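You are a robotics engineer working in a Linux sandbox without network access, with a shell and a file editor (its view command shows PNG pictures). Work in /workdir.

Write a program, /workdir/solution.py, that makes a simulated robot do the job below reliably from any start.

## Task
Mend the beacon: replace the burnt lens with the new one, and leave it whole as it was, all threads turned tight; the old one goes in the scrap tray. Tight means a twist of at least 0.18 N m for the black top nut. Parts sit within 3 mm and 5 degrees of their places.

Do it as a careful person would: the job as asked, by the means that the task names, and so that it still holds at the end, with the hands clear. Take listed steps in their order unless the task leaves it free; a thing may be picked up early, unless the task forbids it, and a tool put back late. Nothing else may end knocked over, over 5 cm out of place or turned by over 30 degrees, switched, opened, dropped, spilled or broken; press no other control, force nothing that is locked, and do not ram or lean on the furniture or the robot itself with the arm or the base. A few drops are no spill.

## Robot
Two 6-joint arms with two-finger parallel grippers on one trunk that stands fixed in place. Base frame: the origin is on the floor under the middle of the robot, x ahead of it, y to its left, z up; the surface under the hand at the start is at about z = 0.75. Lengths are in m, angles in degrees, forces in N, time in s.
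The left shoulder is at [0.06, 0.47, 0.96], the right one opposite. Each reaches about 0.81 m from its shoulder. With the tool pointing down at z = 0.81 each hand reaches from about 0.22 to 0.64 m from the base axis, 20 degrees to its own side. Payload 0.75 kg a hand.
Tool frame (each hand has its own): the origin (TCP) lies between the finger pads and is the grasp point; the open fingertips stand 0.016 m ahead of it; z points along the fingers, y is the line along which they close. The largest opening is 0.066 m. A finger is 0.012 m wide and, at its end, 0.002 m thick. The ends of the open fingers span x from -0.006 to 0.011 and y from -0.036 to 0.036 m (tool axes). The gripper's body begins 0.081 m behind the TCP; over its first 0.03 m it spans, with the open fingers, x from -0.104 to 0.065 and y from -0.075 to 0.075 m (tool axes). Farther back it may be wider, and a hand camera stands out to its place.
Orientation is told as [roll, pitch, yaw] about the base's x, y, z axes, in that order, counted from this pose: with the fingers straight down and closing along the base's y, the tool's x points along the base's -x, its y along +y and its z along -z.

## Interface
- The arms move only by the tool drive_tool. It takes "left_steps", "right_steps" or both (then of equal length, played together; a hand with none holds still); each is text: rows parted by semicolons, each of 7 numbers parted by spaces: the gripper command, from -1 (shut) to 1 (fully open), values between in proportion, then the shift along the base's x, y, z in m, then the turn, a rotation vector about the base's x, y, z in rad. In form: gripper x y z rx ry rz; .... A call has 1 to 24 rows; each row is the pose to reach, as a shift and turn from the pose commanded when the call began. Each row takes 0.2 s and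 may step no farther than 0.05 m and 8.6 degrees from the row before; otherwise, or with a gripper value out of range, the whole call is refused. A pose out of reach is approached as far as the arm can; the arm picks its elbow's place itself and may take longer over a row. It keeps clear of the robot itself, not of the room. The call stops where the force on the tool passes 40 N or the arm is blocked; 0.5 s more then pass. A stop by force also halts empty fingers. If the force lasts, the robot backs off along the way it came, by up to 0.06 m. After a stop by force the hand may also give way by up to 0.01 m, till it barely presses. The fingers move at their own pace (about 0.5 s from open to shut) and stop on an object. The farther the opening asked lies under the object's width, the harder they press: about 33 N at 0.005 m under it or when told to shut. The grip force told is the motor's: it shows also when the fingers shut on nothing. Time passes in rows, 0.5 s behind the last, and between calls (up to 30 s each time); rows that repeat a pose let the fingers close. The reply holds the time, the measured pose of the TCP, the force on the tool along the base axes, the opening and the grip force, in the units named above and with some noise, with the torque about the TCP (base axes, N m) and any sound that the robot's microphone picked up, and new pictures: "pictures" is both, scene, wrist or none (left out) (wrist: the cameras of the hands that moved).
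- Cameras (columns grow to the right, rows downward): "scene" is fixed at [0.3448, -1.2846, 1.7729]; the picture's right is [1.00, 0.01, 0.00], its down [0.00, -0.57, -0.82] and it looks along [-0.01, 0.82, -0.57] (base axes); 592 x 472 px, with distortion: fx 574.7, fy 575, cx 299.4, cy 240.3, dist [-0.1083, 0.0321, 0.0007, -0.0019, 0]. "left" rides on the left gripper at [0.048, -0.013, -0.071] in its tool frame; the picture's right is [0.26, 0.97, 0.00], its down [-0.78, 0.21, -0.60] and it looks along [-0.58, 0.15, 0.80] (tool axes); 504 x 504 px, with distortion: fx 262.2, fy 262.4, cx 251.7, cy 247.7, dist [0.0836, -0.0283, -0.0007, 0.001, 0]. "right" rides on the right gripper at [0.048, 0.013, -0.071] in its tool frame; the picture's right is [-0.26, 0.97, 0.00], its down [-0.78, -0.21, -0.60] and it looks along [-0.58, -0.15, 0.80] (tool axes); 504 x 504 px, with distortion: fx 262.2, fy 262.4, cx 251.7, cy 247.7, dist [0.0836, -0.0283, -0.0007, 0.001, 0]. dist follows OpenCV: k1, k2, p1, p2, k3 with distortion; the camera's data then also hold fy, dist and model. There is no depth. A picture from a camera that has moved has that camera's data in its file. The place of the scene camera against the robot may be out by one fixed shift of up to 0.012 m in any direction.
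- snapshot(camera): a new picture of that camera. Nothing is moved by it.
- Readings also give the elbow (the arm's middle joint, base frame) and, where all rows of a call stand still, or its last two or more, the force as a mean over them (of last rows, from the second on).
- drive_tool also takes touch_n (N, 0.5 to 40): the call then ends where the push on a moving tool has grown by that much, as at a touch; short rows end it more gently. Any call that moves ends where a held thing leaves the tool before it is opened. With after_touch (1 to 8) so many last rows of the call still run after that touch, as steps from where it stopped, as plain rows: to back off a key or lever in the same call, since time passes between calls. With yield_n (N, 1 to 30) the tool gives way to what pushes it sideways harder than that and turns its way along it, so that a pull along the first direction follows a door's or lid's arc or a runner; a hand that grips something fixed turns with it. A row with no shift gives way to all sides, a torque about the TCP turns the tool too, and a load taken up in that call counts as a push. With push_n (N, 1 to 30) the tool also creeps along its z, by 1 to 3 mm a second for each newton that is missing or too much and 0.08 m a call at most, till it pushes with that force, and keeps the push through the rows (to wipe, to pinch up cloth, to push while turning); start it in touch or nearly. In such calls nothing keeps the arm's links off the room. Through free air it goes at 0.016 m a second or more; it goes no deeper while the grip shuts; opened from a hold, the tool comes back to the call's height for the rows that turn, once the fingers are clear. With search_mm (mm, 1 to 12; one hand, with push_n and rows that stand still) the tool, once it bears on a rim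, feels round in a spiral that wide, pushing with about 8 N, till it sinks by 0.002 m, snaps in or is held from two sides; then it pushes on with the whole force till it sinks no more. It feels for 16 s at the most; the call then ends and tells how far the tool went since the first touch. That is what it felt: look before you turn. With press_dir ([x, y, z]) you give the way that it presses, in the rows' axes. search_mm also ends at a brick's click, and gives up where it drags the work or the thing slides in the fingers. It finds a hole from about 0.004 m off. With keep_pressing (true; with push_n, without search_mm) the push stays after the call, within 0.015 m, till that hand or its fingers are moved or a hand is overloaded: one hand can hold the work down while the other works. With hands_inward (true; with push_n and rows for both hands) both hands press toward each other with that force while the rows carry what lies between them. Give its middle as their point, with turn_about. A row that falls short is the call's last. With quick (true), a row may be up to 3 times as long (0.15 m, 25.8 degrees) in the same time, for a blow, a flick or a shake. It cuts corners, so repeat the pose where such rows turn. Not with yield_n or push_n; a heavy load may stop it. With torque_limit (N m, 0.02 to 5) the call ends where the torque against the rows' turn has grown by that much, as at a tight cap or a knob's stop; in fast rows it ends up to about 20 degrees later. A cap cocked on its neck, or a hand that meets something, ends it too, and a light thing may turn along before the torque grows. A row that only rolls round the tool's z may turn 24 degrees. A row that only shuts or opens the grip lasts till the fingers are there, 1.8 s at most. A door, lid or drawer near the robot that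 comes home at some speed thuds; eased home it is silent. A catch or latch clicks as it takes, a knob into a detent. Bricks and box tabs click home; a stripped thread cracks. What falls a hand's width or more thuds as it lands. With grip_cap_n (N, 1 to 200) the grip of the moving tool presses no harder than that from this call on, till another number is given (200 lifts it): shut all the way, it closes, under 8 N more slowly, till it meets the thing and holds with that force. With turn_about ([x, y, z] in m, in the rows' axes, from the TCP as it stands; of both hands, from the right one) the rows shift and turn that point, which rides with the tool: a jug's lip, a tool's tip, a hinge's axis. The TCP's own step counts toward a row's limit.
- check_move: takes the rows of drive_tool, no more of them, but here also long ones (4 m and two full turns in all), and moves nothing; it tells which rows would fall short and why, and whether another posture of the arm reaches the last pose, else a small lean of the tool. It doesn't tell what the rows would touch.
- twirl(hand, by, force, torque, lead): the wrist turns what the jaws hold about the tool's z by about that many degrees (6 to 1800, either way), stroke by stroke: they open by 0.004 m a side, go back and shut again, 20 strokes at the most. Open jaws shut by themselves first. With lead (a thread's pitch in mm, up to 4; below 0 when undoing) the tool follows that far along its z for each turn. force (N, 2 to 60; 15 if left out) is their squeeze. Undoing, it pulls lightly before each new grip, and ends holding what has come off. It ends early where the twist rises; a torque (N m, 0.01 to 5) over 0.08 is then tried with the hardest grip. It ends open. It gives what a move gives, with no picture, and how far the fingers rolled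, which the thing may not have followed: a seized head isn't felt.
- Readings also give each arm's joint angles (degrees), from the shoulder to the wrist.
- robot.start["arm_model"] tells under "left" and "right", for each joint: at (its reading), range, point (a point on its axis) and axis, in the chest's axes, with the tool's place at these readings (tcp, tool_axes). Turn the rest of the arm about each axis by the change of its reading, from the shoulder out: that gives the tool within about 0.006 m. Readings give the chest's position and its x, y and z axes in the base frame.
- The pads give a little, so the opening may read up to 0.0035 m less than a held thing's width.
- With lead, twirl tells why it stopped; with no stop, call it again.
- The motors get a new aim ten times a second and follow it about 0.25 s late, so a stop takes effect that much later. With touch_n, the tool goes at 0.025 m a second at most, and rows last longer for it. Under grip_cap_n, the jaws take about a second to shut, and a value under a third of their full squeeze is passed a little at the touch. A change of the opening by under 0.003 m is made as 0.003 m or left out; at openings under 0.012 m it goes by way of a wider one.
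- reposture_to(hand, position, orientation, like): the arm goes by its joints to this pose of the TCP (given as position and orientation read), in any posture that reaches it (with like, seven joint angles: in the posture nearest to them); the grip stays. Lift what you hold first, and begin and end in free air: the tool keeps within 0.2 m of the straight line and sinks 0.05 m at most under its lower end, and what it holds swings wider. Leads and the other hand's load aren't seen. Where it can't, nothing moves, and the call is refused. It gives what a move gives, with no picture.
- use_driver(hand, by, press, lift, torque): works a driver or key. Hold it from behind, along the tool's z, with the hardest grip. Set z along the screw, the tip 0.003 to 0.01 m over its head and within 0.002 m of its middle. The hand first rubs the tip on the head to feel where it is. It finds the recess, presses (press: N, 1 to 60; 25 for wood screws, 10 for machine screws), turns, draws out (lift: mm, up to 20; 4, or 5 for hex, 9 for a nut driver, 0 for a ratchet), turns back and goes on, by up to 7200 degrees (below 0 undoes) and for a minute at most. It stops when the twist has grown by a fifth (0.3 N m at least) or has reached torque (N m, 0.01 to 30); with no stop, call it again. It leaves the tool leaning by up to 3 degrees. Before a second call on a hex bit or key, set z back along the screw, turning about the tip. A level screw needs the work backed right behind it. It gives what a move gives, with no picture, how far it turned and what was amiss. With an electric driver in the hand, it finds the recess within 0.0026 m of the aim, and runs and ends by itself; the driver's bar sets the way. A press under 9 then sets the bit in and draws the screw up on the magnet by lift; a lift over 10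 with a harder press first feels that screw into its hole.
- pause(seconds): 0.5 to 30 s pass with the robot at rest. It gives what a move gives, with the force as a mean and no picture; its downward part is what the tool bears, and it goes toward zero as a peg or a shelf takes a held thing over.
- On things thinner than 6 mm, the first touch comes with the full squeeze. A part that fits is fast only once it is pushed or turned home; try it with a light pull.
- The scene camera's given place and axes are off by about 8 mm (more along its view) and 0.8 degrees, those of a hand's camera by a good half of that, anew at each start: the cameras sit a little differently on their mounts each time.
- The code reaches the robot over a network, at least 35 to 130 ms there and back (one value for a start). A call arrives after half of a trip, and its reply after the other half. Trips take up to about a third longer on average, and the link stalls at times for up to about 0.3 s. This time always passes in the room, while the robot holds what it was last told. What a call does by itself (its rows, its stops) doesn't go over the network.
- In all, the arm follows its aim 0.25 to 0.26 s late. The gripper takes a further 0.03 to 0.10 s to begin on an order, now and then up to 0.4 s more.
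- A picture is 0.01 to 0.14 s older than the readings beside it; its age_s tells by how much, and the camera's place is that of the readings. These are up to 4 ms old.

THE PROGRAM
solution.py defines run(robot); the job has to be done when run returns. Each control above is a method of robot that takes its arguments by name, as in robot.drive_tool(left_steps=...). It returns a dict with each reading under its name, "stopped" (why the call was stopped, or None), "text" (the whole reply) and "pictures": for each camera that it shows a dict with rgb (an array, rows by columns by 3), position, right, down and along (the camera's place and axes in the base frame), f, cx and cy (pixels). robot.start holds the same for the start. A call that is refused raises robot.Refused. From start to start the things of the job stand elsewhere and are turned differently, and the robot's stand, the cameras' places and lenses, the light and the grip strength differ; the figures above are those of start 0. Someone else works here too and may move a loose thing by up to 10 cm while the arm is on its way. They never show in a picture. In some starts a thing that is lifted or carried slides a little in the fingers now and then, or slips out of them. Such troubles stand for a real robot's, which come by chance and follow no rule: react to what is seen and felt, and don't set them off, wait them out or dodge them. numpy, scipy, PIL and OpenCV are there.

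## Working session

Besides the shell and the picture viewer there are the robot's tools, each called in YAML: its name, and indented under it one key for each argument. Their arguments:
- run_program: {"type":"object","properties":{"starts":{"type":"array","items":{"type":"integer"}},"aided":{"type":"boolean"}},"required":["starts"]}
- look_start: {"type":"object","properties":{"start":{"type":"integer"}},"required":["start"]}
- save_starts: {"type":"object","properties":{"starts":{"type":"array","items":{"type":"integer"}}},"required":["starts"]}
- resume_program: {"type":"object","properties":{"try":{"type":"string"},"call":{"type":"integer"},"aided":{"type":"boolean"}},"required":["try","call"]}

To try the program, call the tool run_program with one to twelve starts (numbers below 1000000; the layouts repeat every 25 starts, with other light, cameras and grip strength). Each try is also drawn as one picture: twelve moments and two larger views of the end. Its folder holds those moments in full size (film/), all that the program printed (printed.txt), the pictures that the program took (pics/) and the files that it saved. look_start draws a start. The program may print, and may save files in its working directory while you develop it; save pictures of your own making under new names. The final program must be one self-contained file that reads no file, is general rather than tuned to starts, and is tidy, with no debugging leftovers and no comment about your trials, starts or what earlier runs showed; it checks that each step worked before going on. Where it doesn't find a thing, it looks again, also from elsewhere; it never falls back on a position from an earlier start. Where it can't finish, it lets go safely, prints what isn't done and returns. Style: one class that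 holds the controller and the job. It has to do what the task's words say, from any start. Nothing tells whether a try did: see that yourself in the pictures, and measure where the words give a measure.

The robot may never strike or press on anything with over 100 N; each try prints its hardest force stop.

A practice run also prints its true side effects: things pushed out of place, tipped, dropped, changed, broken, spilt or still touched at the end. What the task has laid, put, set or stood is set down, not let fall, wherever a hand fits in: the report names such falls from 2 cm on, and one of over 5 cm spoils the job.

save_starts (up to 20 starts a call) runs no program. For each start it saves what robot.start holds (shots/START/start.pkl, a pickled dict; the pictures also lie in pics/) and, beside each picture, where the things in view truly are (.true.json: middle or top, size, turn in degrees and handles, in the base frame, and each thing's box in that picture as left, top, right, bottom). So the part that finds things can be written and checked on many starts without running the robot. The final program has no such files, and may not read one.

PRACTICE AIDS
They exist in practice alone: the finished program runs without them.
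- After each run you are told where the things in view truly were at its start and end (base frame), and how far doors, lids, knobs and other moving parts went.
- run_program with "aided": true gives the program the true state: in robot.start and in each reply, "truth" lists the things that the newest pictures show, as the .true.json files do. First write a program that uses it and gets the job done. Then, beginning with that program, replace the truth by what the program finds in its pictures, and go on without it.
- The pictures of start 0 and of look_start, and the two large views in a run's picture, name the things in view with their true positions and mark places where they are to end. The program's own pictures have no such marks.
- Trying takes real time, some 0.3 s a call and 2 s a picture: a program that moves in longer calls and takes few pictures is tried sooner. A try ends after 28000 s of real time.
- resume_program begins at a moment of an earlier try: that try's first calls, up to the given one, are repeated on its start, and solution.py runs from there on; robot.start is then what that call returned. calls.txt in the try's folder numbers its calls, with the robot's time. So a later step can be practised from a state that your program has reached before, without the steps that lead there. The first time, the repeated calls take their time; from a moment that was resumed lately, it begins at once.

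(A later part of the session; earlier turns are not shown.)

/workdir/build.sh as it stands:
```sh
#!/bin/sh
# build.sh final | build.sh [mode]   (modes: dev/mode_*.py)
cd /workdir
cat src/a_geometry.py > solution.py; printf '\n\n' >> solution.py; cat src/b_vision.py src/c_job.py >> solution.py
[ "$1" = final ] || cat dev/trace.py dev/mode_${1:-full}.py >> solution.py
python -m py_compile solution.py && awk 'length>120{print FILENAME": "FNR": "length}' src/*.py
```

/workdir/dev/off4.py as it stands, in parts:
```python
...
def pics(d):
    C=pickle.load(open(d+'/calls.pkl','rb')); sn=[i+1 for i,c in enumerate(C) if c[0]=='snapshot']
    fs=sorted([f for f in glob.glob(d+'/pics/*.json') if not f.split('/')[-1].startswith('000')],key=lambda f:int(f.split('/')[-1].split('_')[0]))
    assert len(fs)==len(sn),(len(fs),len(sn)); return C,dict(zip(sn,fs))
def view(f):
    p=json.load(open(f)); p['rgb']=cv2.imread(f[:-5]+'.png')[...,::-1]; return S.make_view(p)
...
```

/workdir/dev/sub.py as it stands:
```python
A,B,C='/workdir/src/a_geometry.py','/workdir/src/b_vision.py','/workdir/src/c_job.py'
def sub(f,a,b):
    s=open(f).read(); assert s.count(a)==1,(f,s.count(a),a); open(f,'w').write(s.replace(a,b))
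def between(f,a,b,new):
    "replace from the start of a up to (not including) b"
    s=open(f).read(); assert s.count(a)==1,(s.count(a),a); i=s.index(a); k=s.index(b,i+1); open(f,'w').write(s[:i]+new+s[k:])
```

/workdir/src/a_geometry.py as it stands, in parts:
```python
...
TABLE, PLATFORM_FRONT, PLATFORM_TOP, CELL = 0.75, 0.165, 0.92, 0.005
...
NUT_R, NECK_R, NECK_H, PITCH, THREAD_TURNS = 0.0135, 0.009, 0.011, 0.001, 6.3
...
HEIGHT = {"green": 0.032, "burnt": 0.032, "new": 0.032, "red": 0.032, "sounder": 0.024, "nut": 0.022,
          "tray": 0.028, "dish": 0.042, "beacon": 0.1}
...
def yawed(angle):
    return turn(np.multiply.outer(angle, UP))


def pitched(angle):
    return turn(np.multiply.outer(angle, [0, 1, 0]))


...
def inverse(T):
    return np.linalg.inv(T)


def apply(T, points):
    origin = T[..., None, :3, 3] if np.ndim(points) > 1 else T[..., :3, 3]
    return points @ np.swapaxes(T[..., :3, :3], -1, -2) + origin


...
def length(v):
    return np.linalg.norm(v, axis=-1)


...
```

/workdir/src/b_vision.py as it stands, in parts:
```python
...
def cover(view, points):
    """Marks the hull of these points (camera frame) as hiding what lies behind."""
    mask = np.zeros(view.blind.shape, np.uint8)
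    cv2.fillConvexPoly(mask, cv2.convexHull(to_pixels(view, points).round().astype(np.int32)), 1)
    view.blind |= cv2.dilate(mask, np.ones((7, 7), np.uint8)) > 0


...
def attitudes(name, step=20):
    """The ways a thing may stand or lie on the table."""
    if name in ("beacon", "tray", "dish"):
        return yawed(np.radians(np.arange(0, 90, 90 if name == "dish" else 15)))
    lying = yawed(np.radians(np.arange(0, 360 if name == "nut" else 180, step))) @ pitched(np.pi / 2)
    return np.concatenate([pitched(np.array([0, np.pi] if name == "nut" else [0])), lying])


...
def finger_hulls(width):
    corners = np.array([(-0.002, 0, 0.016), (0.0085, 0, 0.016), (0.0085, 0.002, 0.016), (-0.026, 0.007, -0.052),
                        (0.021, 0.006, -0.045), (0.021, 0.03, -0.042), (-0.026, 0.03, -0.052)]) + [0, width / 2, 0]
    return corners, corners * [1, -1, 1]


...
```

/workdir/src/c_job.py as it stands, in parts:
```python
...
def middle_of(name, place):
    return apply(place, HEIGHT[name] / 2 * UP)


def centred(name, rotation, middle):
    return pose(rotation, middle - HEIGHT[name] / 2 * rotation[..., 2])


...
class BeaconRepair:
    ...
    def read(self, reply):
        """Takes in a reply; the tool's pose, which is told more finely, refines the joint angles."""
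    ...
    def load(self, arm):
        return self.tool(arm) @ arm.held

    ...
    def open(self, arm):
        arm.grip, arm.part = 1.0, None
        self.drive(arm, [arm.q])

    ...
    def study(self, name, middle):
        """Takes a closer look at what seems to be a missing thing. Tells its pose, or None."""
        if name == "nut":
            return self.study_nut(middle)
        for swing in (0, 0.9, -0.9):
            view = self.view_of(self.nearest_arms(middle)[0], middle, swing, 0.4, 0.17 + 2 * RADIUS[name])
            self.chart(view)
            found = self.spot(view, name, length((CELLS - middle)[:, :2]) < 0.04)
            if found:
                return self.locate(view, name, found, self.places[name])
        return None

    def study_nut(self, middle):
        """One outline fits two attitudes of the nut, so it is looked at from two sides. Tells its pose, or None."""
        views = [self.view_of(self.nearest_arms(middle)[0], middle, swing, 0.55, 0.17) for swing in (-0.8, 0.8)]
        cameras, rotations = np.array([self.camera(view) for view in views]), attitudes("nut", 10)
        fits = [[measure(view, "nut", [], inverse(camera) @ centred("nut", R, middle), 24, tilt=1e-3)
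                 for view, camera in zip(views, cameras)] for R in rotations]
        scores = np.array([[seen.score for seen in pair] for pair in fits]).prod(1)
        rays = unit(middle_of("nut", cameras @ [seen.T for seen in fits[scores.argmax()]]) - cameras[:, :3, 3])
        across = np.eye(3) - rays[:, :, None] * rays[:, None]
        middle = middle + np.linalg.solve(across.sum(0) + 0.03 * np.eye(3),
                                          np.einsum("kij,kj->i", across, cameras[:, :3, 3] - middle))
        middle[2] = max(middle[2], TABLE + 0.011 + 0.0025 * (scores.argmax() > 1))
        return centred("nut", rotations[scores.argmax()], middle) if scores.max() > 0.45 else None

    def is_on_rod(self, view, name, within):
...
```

```bash
cd /workdir && sed -n 521,1056p src/c_job.py
```

```text
                self.state, self.covariance, arm.sighted = state, covariance - gain @ H @ covariance, view.q
                return True
        return False

    def chart(self, view):
        """Notes where the table shows bare. Shiny walls mirror the wood, so it has to show past the air above, too."""
        to_camera = inverse(self.camera(view))
        cover(view, apply(to_camera @ self.beacon(), hull_of(LENS_R, ROD_TOP + 0.01)))
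        points = apply(to_camera, CELLS[:, None] + np.outer([0, 0.04], UP))
        pixels = to_pixels(view, points)
        seen, wood = in_sight(view, pixels).all(1) & (length(points[:, 0]) < 0.65), marked(view.masks[WOOD], pixels)
        self.vote(seen * np.select([wood.all(1), wood[:, 0]], [2, -0.5], -1))
        dish = self.spot(view, "dish")
        if dish and dish.merit > 0.6:
            self.dish = self.locate(view, "dish", dish, upright(TABLE * UP))

    def vote(self, votes):
        """Updates how far each cell is from anything but bare table (room), and from anything bulky (space)."""
        self.votes = self.votes + votes.reshape(self.votes.shape)
        bare = np.pad(self.votes[1:-1, 1:-1] > 0, 1)
        self.corner = MAP_X[np.argmax(bare.sum(1) > 40)], MAP_Y[np.argmax((MAP_Y > 0.245) & (bare.sum(0) < 10))]
        low = ndimage.binary_closing(bare, iterations=2) | (MAP_X < self.corner[0] + 0.02)[:, None]
        self.room, self.space = (CELL * ndimage.distance_transform_edt(free) for free in (bare, low))

    def spot(self, view, name, where=True):
        """Looks for a thing in these cells of the table, but not where a part is known to be."""
        where = where & (CELLS[:, 0] > self.corner[0] - 0.02) & (CELLS[:, 1] < self.corner[1] + 0.02)
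        for other in self.places.keys() - self.missing:
            if max(RADIUS[name], RADIUS[other]) <= LENS_R:
                where &= length((CELLS - middle_of(other, self.places[other]))[:, :2]) > 0.03
        return detect(view, name, self.stack, inverse(self.camera(view)), CELLS[where])

    def lose(self, name, hint):
        self.missing.add(name)
        if name == "beacon":
            self.state[18:20] = hint[:2]
        else:
            self.places[name] = upright([*hint[:2], TABLE])

    def find_beacon(self, views=()):
        """Finds the beacon and studies it with both hands, which calibrates them. Returns the views taken."""
        hint = np.r_[self.state[18:20], TABLE + 0.07]
        self.covariance[18:], self.covariance[:, 18:] = 0, 0
        self.covariance[18:, 18:] = np.diag([0.3, 0.3, 0.02, 1.0]) ** 2
        require(any(map(self.sight_beacon, itertools.chain(views, self.search(hint)))), "the beacon isn't to be seen")
        views = []
        for arm in sorted(self.arms, key=lambda arm: arm.resting):
            for swing, lean in ((0, 0.4), (0.7 * arm.side, 0.1), (-0.7 * arm.side, 0.25)):
                views.append(self.view_of(arm, self.state[18:21] + 0.07 * UP, swing, lean))
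                self.sight_beacon(views[-1])
        perch = HEIGHT["new"] - PLATE_LOW
        foot = TABLE + perch * (self.state[20] > TABLE + perch / 2)
        gain = self.covariance[20] / (self.covariance[20, 20] + 0.0005 ** 2)
        self.state = self.state + gain * (foot - self.state[20])
        self.covariance = self.covariance - np.outer(gain, self.covariance[20])
        self.missing.discard("beacon")
        return views

    def fell_onto_rod(self, name):
        for swing in (0, 0.7):
            view = self.view_of(self.nearest_arms(self.state[18:21])[0], self.state[18:21] + 0.1 * UP, swing)
            self.sight_beacon(view)
            if self.is_on_rod(view, name, 0.008):
                return True
        return False

    def find(self, name):
        hint = self.places[name][:3, 3]
        near_rod = name != "tray" and "nut" not in self.stack and length(hint[:2] - self.state[18:20]) < 0.05
        if near_rod and self.fell_onto_rod(name):
            self.stack.append(name)
            self.missing.remove(name)
            del self.places[name]
            return
        where = np.ones(len(CELLS), bool)
        for view in self.search(hint):
            self.chart(view)
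            found = self.spot(view, name, where)
            if found:
                middle = middle_of(name, self.locate(view, name, found, self.places[name]))
                place = self.study(name, middle)
                if place is not None:
                    self.places[name] = place
                    self.missing.remove(name)
                    return
                where &= length((CELLS - middle)[:, :2]) > 0.03
        raise RuntimeError(f"the {TITLE[name]} isn't to be seen")

    def survey(self):
        views = []
        for arm in self.arms:
            views.append(self.look(arm))
            self.anchor(arm)
            self.move(arm, shifted(self.tool(arm), [min(0.0, 0.2 - self.tool(arm)[0, 3]), 0, 0]), 0.035)
        for arm in self.arms:
            arm.resting = False
            self.rest(arm)
        for arm in self.arms:
            views.append(self.look(arm))
            self.travel(arm, pose(tool_rotation(-0.1 * arm.side), [0.30, 0.12 * arm.side, 1.08]))
            views.append(self.look(arm))
        self.state[18:21] = 0.4, 0.05, TABLE
        views += self.find_beacon(views[::-1])
        for view in views:
            self.chart(view)
        for name in ("tray", "new"):
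            finds = [(found, view) for view in views if (found := self.spot(view, name))]
            if finds:
                found, view = max(finds, key=lambda pair: pair[0].merit * pair[0].share - length(pair[0].T[:3, 3]))
                self.lose(name, self.locate(view, name, found, self.places[name])[:3, 3])
        self.surveyed, self.heading = True, self.state[21]

    def face_beacon(self, arm, T):
        """Looks at the beacon with the tool turned as in T."""
        self.travel(arm, self.facing_beacon(T))
        view = self.look(arm)
        if not self.sight_beacon(view):
            self.missing.add("beacon")
            raise RuntimeError("the beacon isn't where it was")
        return view

    # ---- moving parts

    def shift(self, name, to_tray=False, park=False):
        """Takes a part to the rod or the tray, by way of the table if it is to wait or no one grip serves both ends."""
        origin = self.on_rod(self.seat(name)) if name in self.stack else self.places[name]
        origins = np.array([origin, flipped(name, origin)][:1 + (name != "nut" and abs(origin[2, 2]) < 0.7)])
        goal = self.tray_floor() if to_tray else self.on_rod(self.seat(name))
        spots, detour = self.parking(name, origin[:3, 3], goal[:3, 3])
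        leans = LEANS if origin[2, 2] > 0.9 else np.r_[LEANS, RIGHTING_LEANS]
        options = [(arm, holding(name, lean)) for arm in self.arms for lean in leans]
        takes = [self.grips(arm, origins, held) for arm, held in options]
        put = np.array([self.grips(arm, goal[None], held)[1].min() for arm, held in options])
        stop = np.array([self.grips(arm, spots, held)[1].min(1) for arm, held in options])
        relay = np.full(len(options), np.inf)
        for _ in range(3):
            onward = detour + 2 + (stop + np.minimum(put, relay)[:, None]).min(0)
            relay = (stop + onward).min(1)
        costs = np.array([put + BARRED * park, relay]) + [cost.min() for _, cost in takes]
        if costs.min() >= BARRED:
            if name in self.places:
                self.lose(name, origin[:3, 3])
            raise RuntimeError(f"no grip serves to move the {TITLE[name]}")
        park, best = cheapest(costs)
        arm, (T, cost) = options[best][0], takes[best]
        self.pick(arm, name, origins[cheapest(cost)[0]], T[cheapest(cost)])
        if park:
            self.set_down(arm, spots, onward, WOOD)
        elif to_tray:
            self.set_down(arm, goal[None], np.zeros(1), RED)
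        else:
            self.thread(arm)

    def tray_floor(self):
        return upright([*self.places["tray"][:2, 3], TABLE + TRAY_FLOOR])

    def in_tray(self, name):
        return abs(apply(inverse(self.places["tray"]), middle_of(name, self.places[name]))[:2]).max() < 0.04

    def pick(self, arm, name, place, T):
        held, stacked = inverse(T) @ place, name in self.stack
        if stacked:
            self.face_beacon(arm, T)
            place = self.on_rod(self.seat(name))
        self.travel(arm, place @ inverse(held) @ upright(-HOVER * UP))
        if not stacked:
            expected, place = place, self.confirm(self.look(arm), name, place, 30)
            if place is None:
                self.lose(name, expected[:3, 3])
                raise RuntimeError(f"the {TITLE[name]} isn't where it was")
            self.places[name] = place
            place = place if place[:3, 2] @ expected[:3, 2] > 0 else flipped(name, place)
            place = pose(aligned(expected, place[:3, 2]), place[:3, 3])
            self.move(arm, place @ inverse(held) @ upright(-0.035 * UP))
        try:
            self.close_in(arm, place @ inverse(held))
            require(self.shut(arm, name, 25), f"the fingers missed the {TITLE[name]}")
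        except RuntimeError:
            self.failed_grips.append(self.tool(arm))
            self.back_off(arm, name, place)
            raise
        arm.held, arm.origin = inverse(self.tool(arm)) @ place, place
        if stacked:
            self.stack.pop()
        else:
            del self.places[name]
        arm.part, self.checked, self.cocked = name, False, False
        self.rise(arm, 0.015, 0.006)
        if stacked and name == "nut" and arm.push < -9 and self.unscrewed < THREAD_TURNS + 3:
            self.rise(arm, place[2, 3] - self.load(arm)[2, 3], 0.004)
            self.stack.append(name)
            self.unscrewed, arm.part = THREAD_TURNS - 1, None
            raise RuntimeError("the nut isn't free yet")
        self.lift_clear(arm)

    def back_off(self, arm, name, place):
        """Ends a failed grip. A part has left the rod if the fingers shut on nothing with the beacon in its place."""
        empty = arm.width < RADIUS[name]
        self.let_go(arm)
        if name in self.stack and empty and self.sight_beacon(self.look(arm)):
            self.lose(self.stack.pop(), self.state[18:21])
        else:
            self.lose("beacon" if name in self.stack else name, place[:3, 3])

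    def close_in(self, arm, goal):
        self.reach(arm, goal, 0.008, touch_n=15)
        self.aim(arm, PAD, apply(goal, PAD))

    def lift_clear(self, arm):
        load = self.load(arm)
        height = self.state[20] + CLEAR if self.at_rod(load) else max(TABLE + HOVER, load[2, 3] + 0.02)
        if height > load[2, 3]:
            require(not self.rise(arm, height - load[2, 3], 0.01), f"the {TITLE[arm.part]} is caught")
        self.look(arm)

    def bearing(self, arm, place, above):
        """The tool's pose that has the load over this place, with its axis as there."""
        return pose(aligned(self.load(arm), place[:3, 2]), place[:3, 3] + above * UP) @ inverse(arm.held)

    def set_down(self, arm, places, costs, ground):
        name, (T, cost) = arm.part, self.grips(arm, shifted(places, 0.01 * UP), arm.held)
        best = cheapest(cost + costs[:, None])
        require(cost[best] < BARRED, f"the {TITLE[name]} can't be set down as it is held")
        place = places[best[0]]
        self.travel(arm, shifted(T[best], (HOVER - 0.01) * UP))
        spot = upright([*middle_of(name, place)[:2], TABLE])
        free = ground is None or self.shows(self.look(arm), spot, 0.042 if ground == RED else 0.034, ground)
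        if free:
            self.move(arm, self.bearing(arm, place, 0.035))
            self.move(arm, self.bearing(arm, place, 0.008), 0.008, touch_n=10)
            free = abs(self.lower(arm, place[2, 3])) < 0.008
        if not free:
            if ground == RED:
                self.lose("tray", place[:3, 3])
            self.vote(-100 * (length(CELLS - spot[:3, 3]) < 0.03))
            raise RuntimeError(f"the place for the {TITLE[name]} isn't as it was")
        self.places[name] = settled(name, self.load(arm))
        self.let_go(arm)
        seen = self.confirm(self.look(arm), name, self.places[name], 16)
        if seen is None:
            self.lose(name, place[:3, 3])
        else:
            self.places[name] = seen

    def let_go(self, arm):
        arm.part = None
        self.anchor(arm)
        self.open(arm)
        back = self.tool(arm) @ upright(-HOVER * UP)
        if self.joints_for(arm, back)[2] > 0.25:
            self.move(arm, back, 0.012)

    def thread(self, arm):
        """Sets the load on the rod and slides it down to its seat."""
        self.unscrewed = max(self.unscrewed, THREAD_TURNS + 0.45)
        name, seat = arm.part, self.seat(arm.part)
        T, cost = self.grips(arm, self.on_rod(seat)[None], arm.held)
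        require(cost.min() < BARRED, f"the {TITLE[name]} can't be put on as it is held")
        self.face_beacon(arm, T[cheapest(cost)])
        self.travel(arm, self.bearing(arm, self.on_rod(0), CLEAR))
        require(any(self.feel_for_rod(arm, offset) for offset in PROBES), f"the {TITLE[name]} didn't go onto the rod")
        floor = self.state[20] + seat
        if self.load(arm)[2, 3] > floor + 0.008:
            self.rise(arm, floor + 0.006 - self.load(arm)[2, 3], 0.008, touch_n=12)
        require(self.lower(arm, floor) < 0.005, f"the {TITLE[name]} didn't slide home")
        self.stack.append(name)
        self.let_go(arm)

    def feel_for_rod(self, arm, offset):
        """Lowers the load onto the rod's end, aimed this far off. Tells whether the rod went into its hole."""
        self.reach(arm, self.bearing(arm, self.on_rod(0), ROD_TOP + 0.007), 0.005)
        self.sight_beacon(self.look(arm))
        self.aim(arm, arm.held[:3, 3], self.state[18:21] + offset)
        entered = self.state[20] + ROD_TOP - 0.0023
        for force in (4, 7, 7):
            self.rise(arm, entered - 0.007 - self.load(arm)[2, 3], 0.003, touch_n=force)
            if self.load(arm)[2, 3] < entered:
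                return True
        return False

    def put_aside(self, arm):
        """Frees a hand: its load goes onto the table or, with no room in reach, back to where it came from."""
        self.lift_clear(arm)
        spots, costs = self.parking(arm.part, self.load(arm)[:3, 3], self.state[18:21])
        if (self.grips(arm, shifted(spots, 0.01 * UP), arm.held)[1] + costs[:, None]).min() < BARRED:
            self.set_down(arm, spots, costs, WOOD)
        elif self.at_rod(arm.origin) and "nut" not in self.stack:
            self.thread(arm)
        else:
            self.set_down(arm, arm.origin[None], np.zeros(1), None)

    def carry_beacon(self, targets, costs, angle=0.0):
        """Lifts the whole beacon by its sounder and stands it, turned by angle, at the best of these places.

        Far out, the shoulder can hold this weight but not draw it in, so there the way has to keep its distance.
        """
        origin, options = self.state[18:21], []
        for arm, lean in itertools.product(self.arms, LEANS[:3]):
            T, cost = self.grips(arm, self.on_rod(0)[None], holding("beacon", lean))
            ways = (targets - origin)[:, None]
            ends = shifted(self.about_rod(angle) @ T, ways)
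            cost = cost + self.rate(arm, ends) + self.rate(arm, shifted(ends, 0.06 * UP)) + 6 * lean
            here, there = ((length((at - arm.shoulder)[..., :2]) - LADEN_REACH).clip(0) for at in (origin, targets))
            drawn = np.minimum(8000 * abs(there ** 2 - here ** 2), 60)
            cost += 10 * length(ways) + (2 * costs + drawn)[:, None]
            options.append((cost.min(), arm, T[0, cheapest(cost)[1]], targets[cheapest(cost)[0]]))
        cost, arm, T, target = min(options, key=lambda option: option[0])
        require(cost < BARRED, "no grip serves to move the beacon")
        held = inverse(T) @ self.on_rod(0)
        self.face_beacon(arm, T)
        self.travel(arm, self.on_rod(0) @ inverse(held) @ upright(-0.04 * UP))
        self.close_in(arm, self.on_rod(0) @ inverse(held))
        require(self.shut(arm, "beacon", 200), "the fingers missed the beacon")
        arm.part, arm.held = "beacon", inverse(self.tool(arm)) @ self.beacon()
        try:
            for place, swivel in ((target, self.about_rod(angle)), (origin, np.eye(4))):
                start, way = shifted(self.tool(arm), 0.03 * UP), (place - self.load(arm)[:3, 3]) * [1, 1, 0]
                for goal in (start, shifted(swivel @ start, way)):
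                    require(not self.move(arm, goal, 0.005), "the beacon met something")
                if self.lower(arm, TABLE) < 0.008:
                    break
        except RuntimeError:
            if arm.part:
                self.lower(arm, TABLE)
            raise
        finally:
            if arm.part:
                load = self.load(arm)
                self.lose("beacon", load[:3, 3])
                self.state[20:] = load[2, 3], np.arctan2(load[1, 0], load[0, 0])
                self.let_go(arm)

    def is_askew(self):
        return abs(self.state[21] - self.heading) > ASKEW

    def straighten(self):
        """Turns back a beacon that the work on its nut has dragged round."""
        self.checked = False
        self.carry_beacon(np.array([self.state[18:21]]), np.zeros(1), self.heading - self.state[21])

    # ---- the nut

    def plan_strokes(self):
        """The arm, the hold and the headings of the longest strokes that can be made about the rod."""
        nut, options = self.on_rod(self.seat("nut")), []
        for arm, lean in itertools.product(self.arms, np.radians([0, 7, 12, 20])):
            swings, azimuth = np.radians(np.arange(0, 136, 9)), self.azimuth(arm, nut[:3, 3])
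            T = nut @ pose(yawed(azimuth + np.outer(swings, [-1, 1]))) @ inverse(holding("nut", lean))
            cost = np.maximum.accumulate(self.rate(arm, T).max(1)) + 10 / (swings + 1e-3) + 8 * lean + (lean > 0)
            options.append((cost.min(), arm, holding("nut", lean), azimuth, swings[cost.argmin()]))
        cost, arm, held, azimuth, swing = min(options, key=lambda option: option[0])
        require(cost < BARRED, "no hand can turn the nut")
        if not self.sight_beacon(self.view_of(arm, nut[:3, 3] - 0.08 * UP, lean=0.1, distance=0.24)):
            self.missing.add("beacon")
            raise RuntimeError("the beacon isn't where it was")
        self.travel(arm, self.on_rod(self.seat("nut")) @ pose(yawed(azimuth)) @ inverse(held))
        return SimpleNamespace(arm=arm, held=held, middle=pose(yawed(azimuth)), swing=swing)

    def swing_of(self, stroke):
        T = inverse(stroke.middle) @ self.tool(stroke.arm) @ stroke.held
        return np.arctan2(T[1, 0], T[0, 0])

    def wind(self, stroke, swing, pace=0.36, **options):
        """Turns the hand about the rod to this swing, counterclockwise from above. Tells why it stopped, if it did."""
        arm, before = stroke.arm, self.swing_of(stroke)
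        plumb = stroke.held[2, 2] < -0.999
        angles = np.linspace(0, swing - before, int(abs(swing - before) / (pace if plumb else 0.11)) + 2)[1:]
        if plumb:
            track = arm.q - np.outer(angles, np.eye(6)[5])
        else:
            track = self.joints_for(arm, self.about_rod(angles) @ self.tool(arm))
        stopped = self.drive(arm, track, **options)
        self.unscrewed += (arm.grip < 0) * (self.swing_of(stroke) - before) / (2 * np.pi)
        return stopped

    def regrip(self, stroke, swing, force):
        arm = stroke.arm
        if arm.grip < 0:
            self.open(arm)
        require(not self.wind(stroke, swing), "the hand met something")
        self.sight_beacon(self.look(arm))
        nut = self.on_rod(self.seat("nut")) @ stroke.middle @ pose(yawed(self.swing_of(stroke)))
        if length(gap(nut @ inverse(stroke.held), self.tool(arm))[:3]) > 0.002:
            self.reach(arm, nut @ inverse(stroke.held), 0.005)
        self.aim(arm, apply(stroke.held, GRIP_HEIGHT["nut"] * UP), nut[:3, 3])
        if not self.shut(arm, "nut", force):
            self.back_off(arm, "nut", nut)
            raise RuntimeError("the fingers missed the nut")

    def unscrew(self):
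        """Runs the nut off its thread, at the last with a press that keeps it sitting on the rod."""
        stroke = self.plan_strokes()
        while self.unscrewed < THREAD_TURNS + 0.4:
            self.regrip(stroke, -stroke.swing, 200)
            left = 2 * np.pi * (THREAD_TURNS + 0.45 - self.unscrewed)
            press = LIGHT_PRESS if self.unscrewed > THREAD_TURNS - 1 else {}
            require(not self.wind(stroke, min(stroke.swing, left - stroke.swing), **press), "the nut didn't turn")
        self.let_go(stroke.arm)

    def tighten(self):
        """Runs the nut down with a grip that slips before the beacon turns, then draws it tight by small steps."""
        stroke, drags, snug = self.plan_strokes(), [], False
        arm, self.unscrewed = stroke.arm, min(self.unscrewed, THREAD_TURNS)
        while not self.tight:
            if self.unscrewed < -2.5:
                self.unscrewed = THREAD_TURNS
                raise RuntimeError("the nut doesn't draw tight")
            self.regrip(stroke, min(0.4, stroke.swing) if snug else stroke.swing, 200 if snug else 18)
            drag = np.median(drags) if drags else 0.07
            if snug:
                twists = [0.0]
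                while len(twists) < 3 or len(twists) < 5 and np.mean(twists[-2:]) < 0.27:
                    self.wind(stroke, self.swing_of(stroke) - 0.09)
                    twists = sorted([*twists, arm.twist - drag])
                self.tight, snug = np.mean(twists[-2:]) > 0.24, False
            elif self.unscrewed > THREAD_TURNS - 0.5:
                self.wind(stroke, -stroke.swing, **LIGHT_PRESS)
            else:
                stopped = self.wind(stroke, -stroke.swing, 0.36 if self.unscrewed > 1.2 else 0.2, torque_limit=0.2)
                snug = bool(stopped) or arm.twist > drag + 0.15
                drags += [arm.twist] * (not snug)
        self.let_go(arm)
        if self.unscrewed > 1.5:
            self.tight, self.cocked = False, True
            raise RuntimeError("the nut jams before it is down")
        self.unscrewed = 0.0

    # ---- the job

    def looks_whole(self, swing):
        view = self.view_of(self.nearest_arms(self.state[18:21])[0], self.state[18:21] + 0.09 * UP, swing, 0.45)
        return (self.sight_beacon(view) and self.is_on_rod(view, "nut", 0.005)
                and likeness(view, "beacon", MENDED, (inverse(self.camera(view)) @ self.beacon())[None])[0] > 0.5)

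    def check(self):
        """Looks the finished work over."""
        require(any(map(self.looks_whole, (0, 0.7, -0.7, 1.4))), "the beacon doesn't look whole")
        floor = self.tray_floor()[:3, 3]
        view = self.view_of(self.nearest_arms(floor)[0], floor)
        for name in ("tray", "burnt"):
            seen = self.confirm(view, name, self.places[name], 10)
            if seen is None:
                self.lose(name, floor)
            else:
                self.places[name] = seen
        self.checked = True

    def step(self):
        """Does what is next, going by how things stand; False once nothing is left."""
        holder = next((arm for arm in self.arms if arm.part), None)
        sound = self.stack == MENDED[:len(self.stack)] and not self.cocked
        if not self.surveyed:
            self.survey()
        elif holder:
            self.put_aside(holder)
        elif "beacon" in self.missing:
            self.find_beacon()
        elif "new" in self.missing and self.state[20] > TABLE + 0.015:
            self.home = self.state[18:20].copy() if self.home is None else self.home
            self.lose("new", self.home)
            self.carry_beacon(*self.berths())
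        elif self.missing:
            self.find(min(self.missing))
        elif self.home is not None and length(self.places["new"][:2, 3] - self.home) < 0.11:
            self.shift("new", park=True)
        elif self.home is not None and length(self.state[18:20] - self.home) > 0.015:
            self.carry_beacon(np.array([[*self.home, TABLE]]), np.zeros(1))
        elif self.home is not None:
            self.home = None
        elif not sound and self.stack[-1] == "nut" and self.unscrewed < THREAD_TURNS + 0.4:
            self.unscrew()
        elif not sound:
            self.shift(self.stack[-1], to_tray=self.stack[-1] == "burnt", park=self.stack[-1] != "burnt")
        elif not self.in_tray("burnt"):
            self.shift("burnt", to_tray=True)
        elif self.stack != MENDED:
            self.shift(MENDED[len(self.stack)])
        elif not self.tight:
            self.tighten()
        elif not self.checked:
            self.check()
        elif self.is_askew():
            self.straighten()
        else:
            return False
        return True

    def recover(self):
        for arm in self.arms:
            self.anchor(arm)
            if arm.grip < 0 and not arm.part:
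                self.open(arm)

    def leave(self):
        for arm in self.arms:
            for _ in range(3):
                if arm.part:
                    self.attempt(lambda: self.put_aside(arm))
            if arm.part:
                self.lower(arm, TABLE)
                self.let_go(arm)
        for arm in self.arms:
            self.rest(arm)

    def undone(self):
        burnt_away = "burnt" in self.places and not self.missing & {"burnt", "tray"} and self.in_tray("burnt")
        tasks = (("the burnt lens isn't in the scrap tray", burnt_away), ("the new lens isn't in", "new" in self.stack),
                 ("the beacon isn't whole", len(self.stack) == len(MENDED)), ("the nut isn't drawn tight", self.tight),
                 ("the beacon isn't turned back", not self.is_askew()), ("the work isn't checked", self.checked))
        return [task for task, done in tasks if not done]

    def attempt(self, action):
        try:
            return action()
        except (RuntimeError, np.linalg.LinAlgError, self.robot.Refused) as trouble:
            print(f"Trouble: {trouble}.")
            self.troubles[str(trouble)] += 1
            if action != self.recover:
                self.attempt(self.recover)
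            return True

    def run(self):
        for _ in range(100):
            if max(self.troubles.values(), default=0) > 5 or not self.attempt(self.step):
                break
        self.attempt(self.leave)
        print("Not done: " + "; ".join(self.undone()) + "." if self.undone() else "The beacon is mended.")


HAND_SPHERES = hand_spheres()
SLIDES = grid(np.arange(-0.015, 0.0151, 0.001), [-0.001, 0, 0.001], np.arange(-0.015, 0.0301, 0.001))
PROBES = np.vstack([[0, 0, 0], 0.0014 * ring(5)[[0, 2, 4, 1, 3]], 0.0026 * ring(7)])


def run(robot):
    BeaconRepair(robot).run()
```

```bash
cd /workdir && cp -r src dev/src_036pre && grep -n "study_nut\|study(" runs/035_start263/dev.txt | head -20; grep -n -i "nut" runs/035_start263/dev.txt | sed -n 1,200p | cut -c1-200 | tail -60; cat dev/mode_drop.py
```

```text
157: 157   263   study_nut([507.6  81.5 761.0])
160: 162   278   study_nut ends -> None axis None true {'name': 'black top nut', 'centre': [0.51, 0.081, 0.762], 'size': [0.028, 0.028, 0.022], 'yaw': 165.0, 'tilt': 67, 'foot_top_z': [0.742, 0.782]}
163: 164   284   study_nut([606.5 196.1 761.0])
166: 169   296   study_nut ends -> None axis None true {'name': 'black top nut', 'centre': [0.51, 0.081, 0.762], 'size': [0.028, 0.028, 0.022], 'yaw': 165.0, 'tilt': 67, 'foot_top_z': [0.742, 0.782]}
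171: 177   320   study_nut([323.2 202.6 761.0])
175: 184   342   study_nut ends -> None axis None true {'name': 'black top nut', 'centre': [0.51, 0.081, 0.762], 'size': [0.028, 0.028, 0.022], 'yaw': 165.0, 'tilt': 67, 'foot_top_z': [0.742, 0.782]}
179: 188   353   study_nut([510.2 294.3 761.0])
183: 196   382   study_nut ends -> None axis None true {'name': 'black top nut', 'centre': [0.51, 0.081, 0.762], 'size': [0.028, 0.028, 0.022], 'yaw': 165.0, 'tilt': 67, 'foot_top_z': [0.742, 0.782]}
188: 200   397   study_nut([ 596.9 -362.5  761.0])
191: 208   422   study_nut ends -> None axis None true {'name': 'black top nut', 'centre': [0.51, 0.081, 0.762], 'size': [0.028, 0.028, 0.022], 'yaw': 165.0, 'tilt': 67, 'foot_top_z': [0.742, 0.782]}
194: 211   432   study_nut([509.2  70.6 761.0])
198: 218   452   study_nut ends -> None axis None true {'name': 'black top nut', 'centre': [0.51, 0.081, 0.762], 'size': [0.028, 0.028, 0.022], 'yaw': 165.0, 'tilt': 67, 'foot_top_z': [0.742, 0.782]}
202: 222   464   study_nut([ 474.7 -103.0  761.0])
205: 228   481   study_nut ends -> None axis None true {'name': 'black top nut', 'centre': [0.51, 0.081, 0.762], 'size': [0.028, 0.028, 0.022], 'yaw': 165.0, 'tilt': 67, 'foot_top_z': [0.742, 0.782]}
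208: 230   487   study_nut([348.8  13.9 761.0])
212: 237   508   study_nut ends -> None axis None true {'name': 'black top nut', 'centre': [0.51, 0.081, 0.762], 'size': [0.028, 0.028, 0.022], 'yaw': 165.0, 'tilt': 67, 'foot_top_z': [0.742, 0.782]}
215: 240   517   study_nut([ 574.7 -664.1  761.0])
219: 247   539   study_nut ends -> None axis None true {'name': 'black top nut', 'centre': [0.51, 0.081, 0.762], 'size': [0.028, 0.028, 0.022], 'yaw': 165.0, 'tilt': 67, 'foot_top_z': [0.742, 0.782]}
225: 253   560   study_nut([618.9 304.2 761.0])
228: 257   570   study_nut ends -> None axis None true {'name': 'black top nut', 'centre': [0.51, 0.081, 0.762], 'size': [0.028, 0.028, 0.022], 'yaw': 165.0, 'tilt': 67, 'foot_top_z': [0.742, 0.782]}
440: 506  1309   fell_onto_rod(nut) -> False 
442: 508  1313   . pic 508 detect nut merit 0.76 score 0.87 [525.8  72.9 744.9] tilt 70
443: 508  1313   study_nut([508.5  77.8 761.0])
446: 513  1326   study_nut ends -> [517  73 772] h-0 l0 axis [   0.0    0.0 -100.0] true {'name': 'black top nut', 'centre': [0.51, 0.081, 0.762], 'size': [0.028, 0.028, 0.022], 'yaw': 165.0, 'tilt': 
447: 513  1326  find ends -> None new [307.1 181.0 764.9] true [304.0 188.0 766.0] tray [ 340.0 -153.8  764.0] true [ 342.0 -148.0  764.0] nut [516.6  73.4 761.0] true [510.0  81.0 762.0]
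469: 536  1363   set_down ends -> None new [307.1 181.0 764.9] true [304.0 188.0 766.0] tray [ 340.0 -153.8  764.0] true [ 342.0 -148.0  764.0] nut [516.6  73.4 761.0] true [510.0  81.0 762.0] sounder
491: 560  1397   set_down ends -> None new [307.1 181.0 764.9] true [304.0 188.0 766.0] tray [ 340.0 -153.8  764.0] true [ 342.0 -148.0  764.0] nut [516.6  73.4 761.0] true [510.0  81.0 762.0] sounder
514: 585  1438   set_down ends -> None new [307.1 181.0 764.9] true [304.0 188.0 766.0] tray [ 340.0 -153.8  764.0] true [ 342.0 -148.0  764.0] nut [516.6  73.4 761.0] true [510.0  81.0 762.0] sounder
606: 676  1568  shift(nut)
607: 676  1568   pick(left, nut, [517  73 772] h-0 l0, [511  76 768] h158 l40)
609: 679  1577    . pic 679 nut score 0.58 share 1.00 like 0.98 moved [ 8.1  3.1 -3.7 -1.8 -1.8  0.3]
610: 679  1577    !!! pick RuntimeError("the nut isn't where it was") 
612: 681  1579  find(nut)
614: 684  1589   . pic 684 detect nut merit 0.79 score 0.81 [524.6  72.2 741.7] tilt 83
615: 684  1589   study_nut([513.6  76.9 761.0])
618: 690  1605   study_nut ends -> None axis None true {'name': 'black top nut', 'centre': [0.51, 0.081, 0.762], 'size': [0.028, 0.028, 0.022], 'yaw': 165.0, 'tilt': 67, 'foot_top_z': [0.742, 0.782]}
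621: 692  1610   . pic 692 detect nut merit 0.55 score 0.62 [484.9 350.5 760.9] tilt 96
622: 692  1610   study_nut([484.8 350.4 761.0])
625: 698  1632   study_nut ends -> None axis None true {'name': 'black top nut', 'centre': [0.51, 0.081, 0.762], 'size': [0.028, 0.028, 0.022], 'yaw': 165.0, 'tilt': 67, 'foot_top_z': [0.742, 0.782]}
628: 701  1642   . pic 701 detect nut merit 0.65 score 0.83 [ 582.9 -267.5  741.3] tilt 86
629: 701  1642   study_nut([ 568.3 -224.8  761.0])
633: 708  1664   study_nut ends -> None axis None true {'name': 'black top nut', 'centre': [0.51, 0.081, 0.762], 'size': [0.028, 0.028, 0.022], 'yaw': 165.0, 'tilt': 67, 'foot_top_z': [0.742, 0.782]}
636: 713  1678   . pic 713 detect nut merit 0.81 score 0.97 [556.1 367.2 724.9] tilt 84
637: 713  1678   study_nut([518.7 307.5 761.0])
641: 721  1706   study_nut ends -> None axis None true {'name': 'black top nut', 'centre': [0.51, 0.081, 0.762], 'size': [0.028, 0.028, 0.022], 'yaw': 165.0, 'tilt': 67, 'foot_top_z': [0.742, 0.782]}
644: 725  1720   . pic 725 detect nut merit 0.57 score 0.70 [645.5 222.2 733.9] tilt 93
645: 725  1720   study_nut([610.0 197.8 761.0])
649: 731  1737   study_nut ends -> None axis None true {'name': 'black top nut', 'centre': [0.51, 0.081, 0.762], 'size': [0.028, 0.028, 0.022], 'yaw': 165.0, 'tilt': 67, 'foot_top_z': [0.742, 0.782]}
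653: 737  1754   . pic 737 detect nut merit 0.75 score 0.86 [ 573.3 -454.5  793.5] tilt 166
654: 737  1754   study_nut([ 602.1 -474.3  761.0])
657: 743  1770   study_nut ends -> None axis None true {'name': 'black top nut', 'centre': [0.51, 0.081, 0.762], 'size': [0.028, 0.028, 0.022], 'yaw': 165.0, 'tilt': 67, 'foot_top_z': [0.742, 0.782]}
659: 745  1777   . pic 745 detect nut merit 0.76 score 0.79 [342.9 -31.6 793.4] tilt 98
660: 745  1777   study_nut([346.1  13.1 761.0])
664: 752  1798   study_nut ends -> None axis None true {'name': 'black top nut', 'centre': [0.51, 0.081, 0.762], 'size': [0.028, 0.028, 0.022], 'yaw': 165.0, 'tilt': 67, 'foot_top_z': [0.742, 0.782]}
666: 755  1807   . pic 755 detect nut merit 0.71 score 0.89 [ 191.4 -570.0  778.3] tilt 93
667: 755  1807   study_nut([ 188.7 -615.7  761.0])
672: 765  1836  find(nut)
676: 769  1848   . pic 769 detect nut merit 0.93 score 0.96 [508.3  75.9 763.6] tilt 115
677: 769  1848   study_nut([509.5  74.8 761.0])
680: 774  1861   study_nut ends -> None axis None true {'name': 'black top nut', 'centre': [0.51, 0.081, 0.762], 'size': [0.028, 0.028, 0.022], 'yaw': 165.0, 'tilt': 67, 'foot_top_z': [0.742, 0.782]}
683: 776  1867   . pic 776 detect nut merit 0.58 score 0.73 [634.7 212.4 724.4] tilt 85
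684: 776  1867   study_nut([599.4 191.3 761.0])
687: 781  1880   study_nut ends -> None axis None true {'name': 'black top nut', 'centre': [0.51, 0.081, 0.762], 'size': [0.028, 0.028, 0.022], 'yaw': 165.0, 'tilt': 67, 'foot_top_z': [0.742, 0.782]}
690: 784  1892   . pic 784 detect nut merit 0.73 score 0.87 [ 617.1 -399.8  744.6] tilt 102
691: 784  1892   study_nut([ 602.3 -354.4  761.0])
695: 792  1920   study_nut ends -> None axis None true {'name': 'black top nut', 'centre': [0.51, 0.081, 0.762], 'size': [0.028, 0.028, 0.022], 'yaw': 165.0, 'tilt': 67, 'foot_top_z': [0.742, 0.782]}
697: 795  1933   . pic 795 detect nut merit 0.55 score 0.79 [655.6 274.8 737.6] tilt 170
698: 795  1933   study_nut([628.9 239.7 761.0])
702: 801  1950   study_nut ends -> None axis None true {'name': 'black top nut', 'centre': [0.51, 0.081, 0.762], 'size': [0.028, 0.028, 0.022], 'yaw': 165.0, 'tilt': 67, 'foot_top_z': [0.742, 0.782]}
705: 805  1963   . pic 805 detect nut merit 0.68 score 0.74 [532.1 342.9 733.4] tilt 83
706: 805  1963   study_nut([509.2 297.6 761.0])
710: 813  1990   study_nut ends -> None axis None true {'name': 'black top nut', 'centre': [0.51, 0.081, 0.762], 'size': [0.028, 0.028, 0.022], 'yaw': 165.0, 'tilt': 67, 'foot_top_z': [0.742, 0.782]}
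714: 817  2005   . pic 817 detect nut merit 0.52 score 0.78 [ 584.1 -365.2  753.6] tilt 126
715: 817  2005   study_nut([ 575.2 -359.0  761.0])
718: 822  2020   study_nut ends -> None axis None true {'name': 'black top nut', 'centre': [0.51, 0.081, 0.762], 'size': [0.028, 0.028, 0.022], 'yaw': 165.0, 'tilt': 67, 'foot_top_z': [0.742, 0.782]}
720: 824  2026   . pic 824 detect nut merit 0.87 score 0.91 [507.0  68.3 768.3] tilt 160
721: 824  2026   study_nut([511.7  80.1 761.0])
725: 830  2044   study_nut ends -> [514  76 772] h-0 l0 axis [   0.0    0.0 -100.0] true {'name': 'black top nut', 'centre': [0.51, 0.081, 0.762], 'size': [0.028, 0.028, 0.022], 'yaw': 165.0, 'tilt': 
726: 830  2044  find ends -> None tray [ 340.0 -153.8  764.0] true [ 342.0 -148.0  764.0] nut [514.3  76.3 761.0] true [510.0  81.0 762.0] burnt [ 339.3 -155.5  771.0] true [ 342.0 -149.0  770.0]
727: 830  2044  shift(nut)
trace('back_off', True); trace('fell_onto_rod', False, lambda j, a, r: '')
_let_go, DONE = BeaconRepair.let_go, []
def let_go(j, arm):
    if not DONE and j.stack == BROKEN and j.unscrewed > THREAD_TURNS + 0.4:
        DONE.append(1); log('TEST: dropping the nut')
        j.rise(arm, 0.008, 0.004); j.move(arm, shifted(j.tool(arm), [0.012, 0, 0]), 0.005)
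    _let_go(j, arm)
BeaconRepair.let_go = let_go
def MODE(j): j.run()
```

```bash
cd /workdir && python - <<'E'
exec(open('dev/sub.py').read())
sub(B,'''    lying = yawed(np.radians(np.arange(0, 360 if name == "nut" else 180, step))) @ pitched(np.pi / 2)
    return np.concatenate([pitched(np.array([0, np.pi] if name == "nut" else [0])), lying])
''','''    if name != "nut":
        return np.concatenate([[np.eye(3)], yawed(np.radians(np.arange(0, 180, step))) @ pitched(np.pi / 2)])
    on_head, on_neck = np.pi / 2, np.arctan2(NECK_H, NUT_R - NECK_R)
    lying = [yawed(np.radians(np.arange(0, 360, step))) @ pitched(tilt) for tilt in (on_head, on_neck)]
    return np.concatenate([pitched(np.array([0, np.pi])), *lying])
''')
sub(C,'''        middle[2] = max(middle[2], TABLE + 0.011 + 0.0025 * (scores.argmax() > 1))
        return centred("nut", rotations[scores.argmax()], middle) if scores.max() > 0.45 else None
''','''        rotation = rotations[scores.argmax()]
        middle[2] = max(middle[2], TABLE + HEIGHT["nut"] / 2, TABLE + NUT_R * length(rotation[:2, 2]))
        return centred("nut", rotation, middle) if scores.max() > 0.45 else None
''')
E
./build.sh final; sed -n 440,447p runs/035_start263/dev.txt | cut -c1-220; ls runs/035_start263 | head -20
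cat > dev/off5.py <<'E'
import sys,time; sys.path.insert(0,'/workdir/dev')
from off4 import *
d='/workdir/runs/035_start263'; C,P=pics(d)
J=pickle.load(open(d+'/job.pkl','rb')); print(J.keys())
print([ (n,P[n].split('/')[-1]) for n in P if 505<n<515 or 684<n<691 or 769<n<775 or 824<n<831 or 262<n<279 or 432<n<453])
E
python dev/off5.py
```

```text
 506  1309   fell_onto_rod(nut) -> False 
 507  1313   travel(left, [268 111 968] h-62 l14) -> None miss [-0.7  1.0 -1.9  0.1  0.2 -0.0]
 508  1313   . pic 508 detect nut merit 0.76 score 0.87 [525.8  72.9 744.9] tilt 70
 508  1313   study_nut([508.5  77.8 761.0])
 509  1318    travel(left, [503 135 840] h-70 l32) -> None miss [-2.4  0.2 -1.3  0.1  0.3 -0.1]
 512  1326    travel(left, [458 104 840] h-13 l32) -> None miss [ 0.4 -0.4 -0.2  0.0 -0.1  0.1]
 513  1326   study_nut ends -> [517  73 772] h-0 l0 axis [   0.0    0.0 -100.0] true {'name': 'black top nut', 'centre': [0.51, 0.081, 0.762], 'size': [0.028, 0.028, 0.022], 'yaw': 165.0, 'tilt': 67, 'foot_top_z': [0.742
 513  1326  find ends -> None new [307.1 181.0 764.9] true [304.0 188.0 766.0] tray [ 340.0 -153.8  764.0] true [ 342.0 -148.0  764.0] nut [516.6  73.4 761.0] true [510.0  81.0 762.0]
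calls.pkl
calls.txt
dev.txt
film
film.png
job.pkl
ov
pics
printed.txt
solution.py
dict_keys(['random', 'arms', 'state', 'covariance', 'stack', 'unscrewed', 'tight', 'cocked', 'places', 'missing', 'home', 'dish', 'failed_grips', 'votes', 'corner', 'room', 'space', 'surveyed', 'checked', 'heading', 'troubles'])
[(263, '307_left.json'), (266, '310_left.json'), (270, '314_left.json'), (274, '319_left.json'), (276, '321_left.json'), (435, '490_right.json'), (439, '494_left.json'), (441, '496_left.json'), (445, '501_right.json'), (447, '503_right.json'), (449, '505_right.json'), (506, '565_left.json'), (508, '567_left.json'), (510, '569_left.json'), (513, '572_left.json'), (687, '749_left.json'), (690, '752_left.json'), (771, '836_left.json'), (774, '839_left.json'), (827, '894_left.json'), (830, '897_left.json')]
```

```bash
cd /workdir && cat > dev/off5.py <<'E'
import sys,time; sys.path.insert(0,'/workdir/dev')
from off4 import *
def job(d):
    J=pickle.load(open(d+'/job.pkl','rb')); j=S.BeaconRepair.__new__(S.BeaconRepair); j.__dict__.update(J); return j
def jview(j,C,P,n):
    hand='left' if 'left' in P[n].split('/')[-1] else 'right'; arm=[a for a in j.arms if a.hand==hand][0]
    rep=[c[2] for c in C[:n] if hand+'_width' in c[2]][-1]; j.read(rep); v=view(P[n]); v.arm,v.q=arm,arm.q
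    for h in S.finger_hulls(arm.width): S.cover(v,S.apply(S.inverse(arm.mount),h))
    return v
if __name__=='__main__':
  d='/workdir/runs/035_start263'; C,P=pics(d); j=job(d)
  for pair,mid in (((510,513),[508.5,77.8,761]),((687,690),[513.6,76.9,761]),((771,774),[509.5,74.8,761]),((827,830),[511.7,80.1,761])):
    vs=[jview(j,C,P,n) for n in pair]; it=iter(vs); j.view_of=lambda *a,**k: next(it)
    t=time.time(); T=j.study_nut(np.array(mid)/1e3)
    print(pair, None if T is None else (1e3*S.middle_of('nut',T), 100*T[:3,2]), round(time.time()-t,1))
E
python dev/off5.py
```

```text
(510, 513) (array([509.3,  74. , 762.5]), array([31.7, 87. , 37.9])) 4.2
(687, 690) (array([508.9,  74.5, 762.5]), array([31.7, 87. , 37.9])) 4.1
(771, 774) (array([509.1,  74.2, 762.5]), array([31.7, 87. , 37.9])) 4.1
(827, 830) (array([508.9,  74.6, 762.5]), array([31.7, 87. , 37.9])) 4.1
```

```bash
cd /workdir && python - <<'E'
exec(open('dev/sub.py').read())
sub(C,'''            return self.study_nut(middle)
''','''            return self.study_nut(middle) if middle[0] > self.corner[0] else None
''')
E
./build.sh drop
```

```text
(no output)
```

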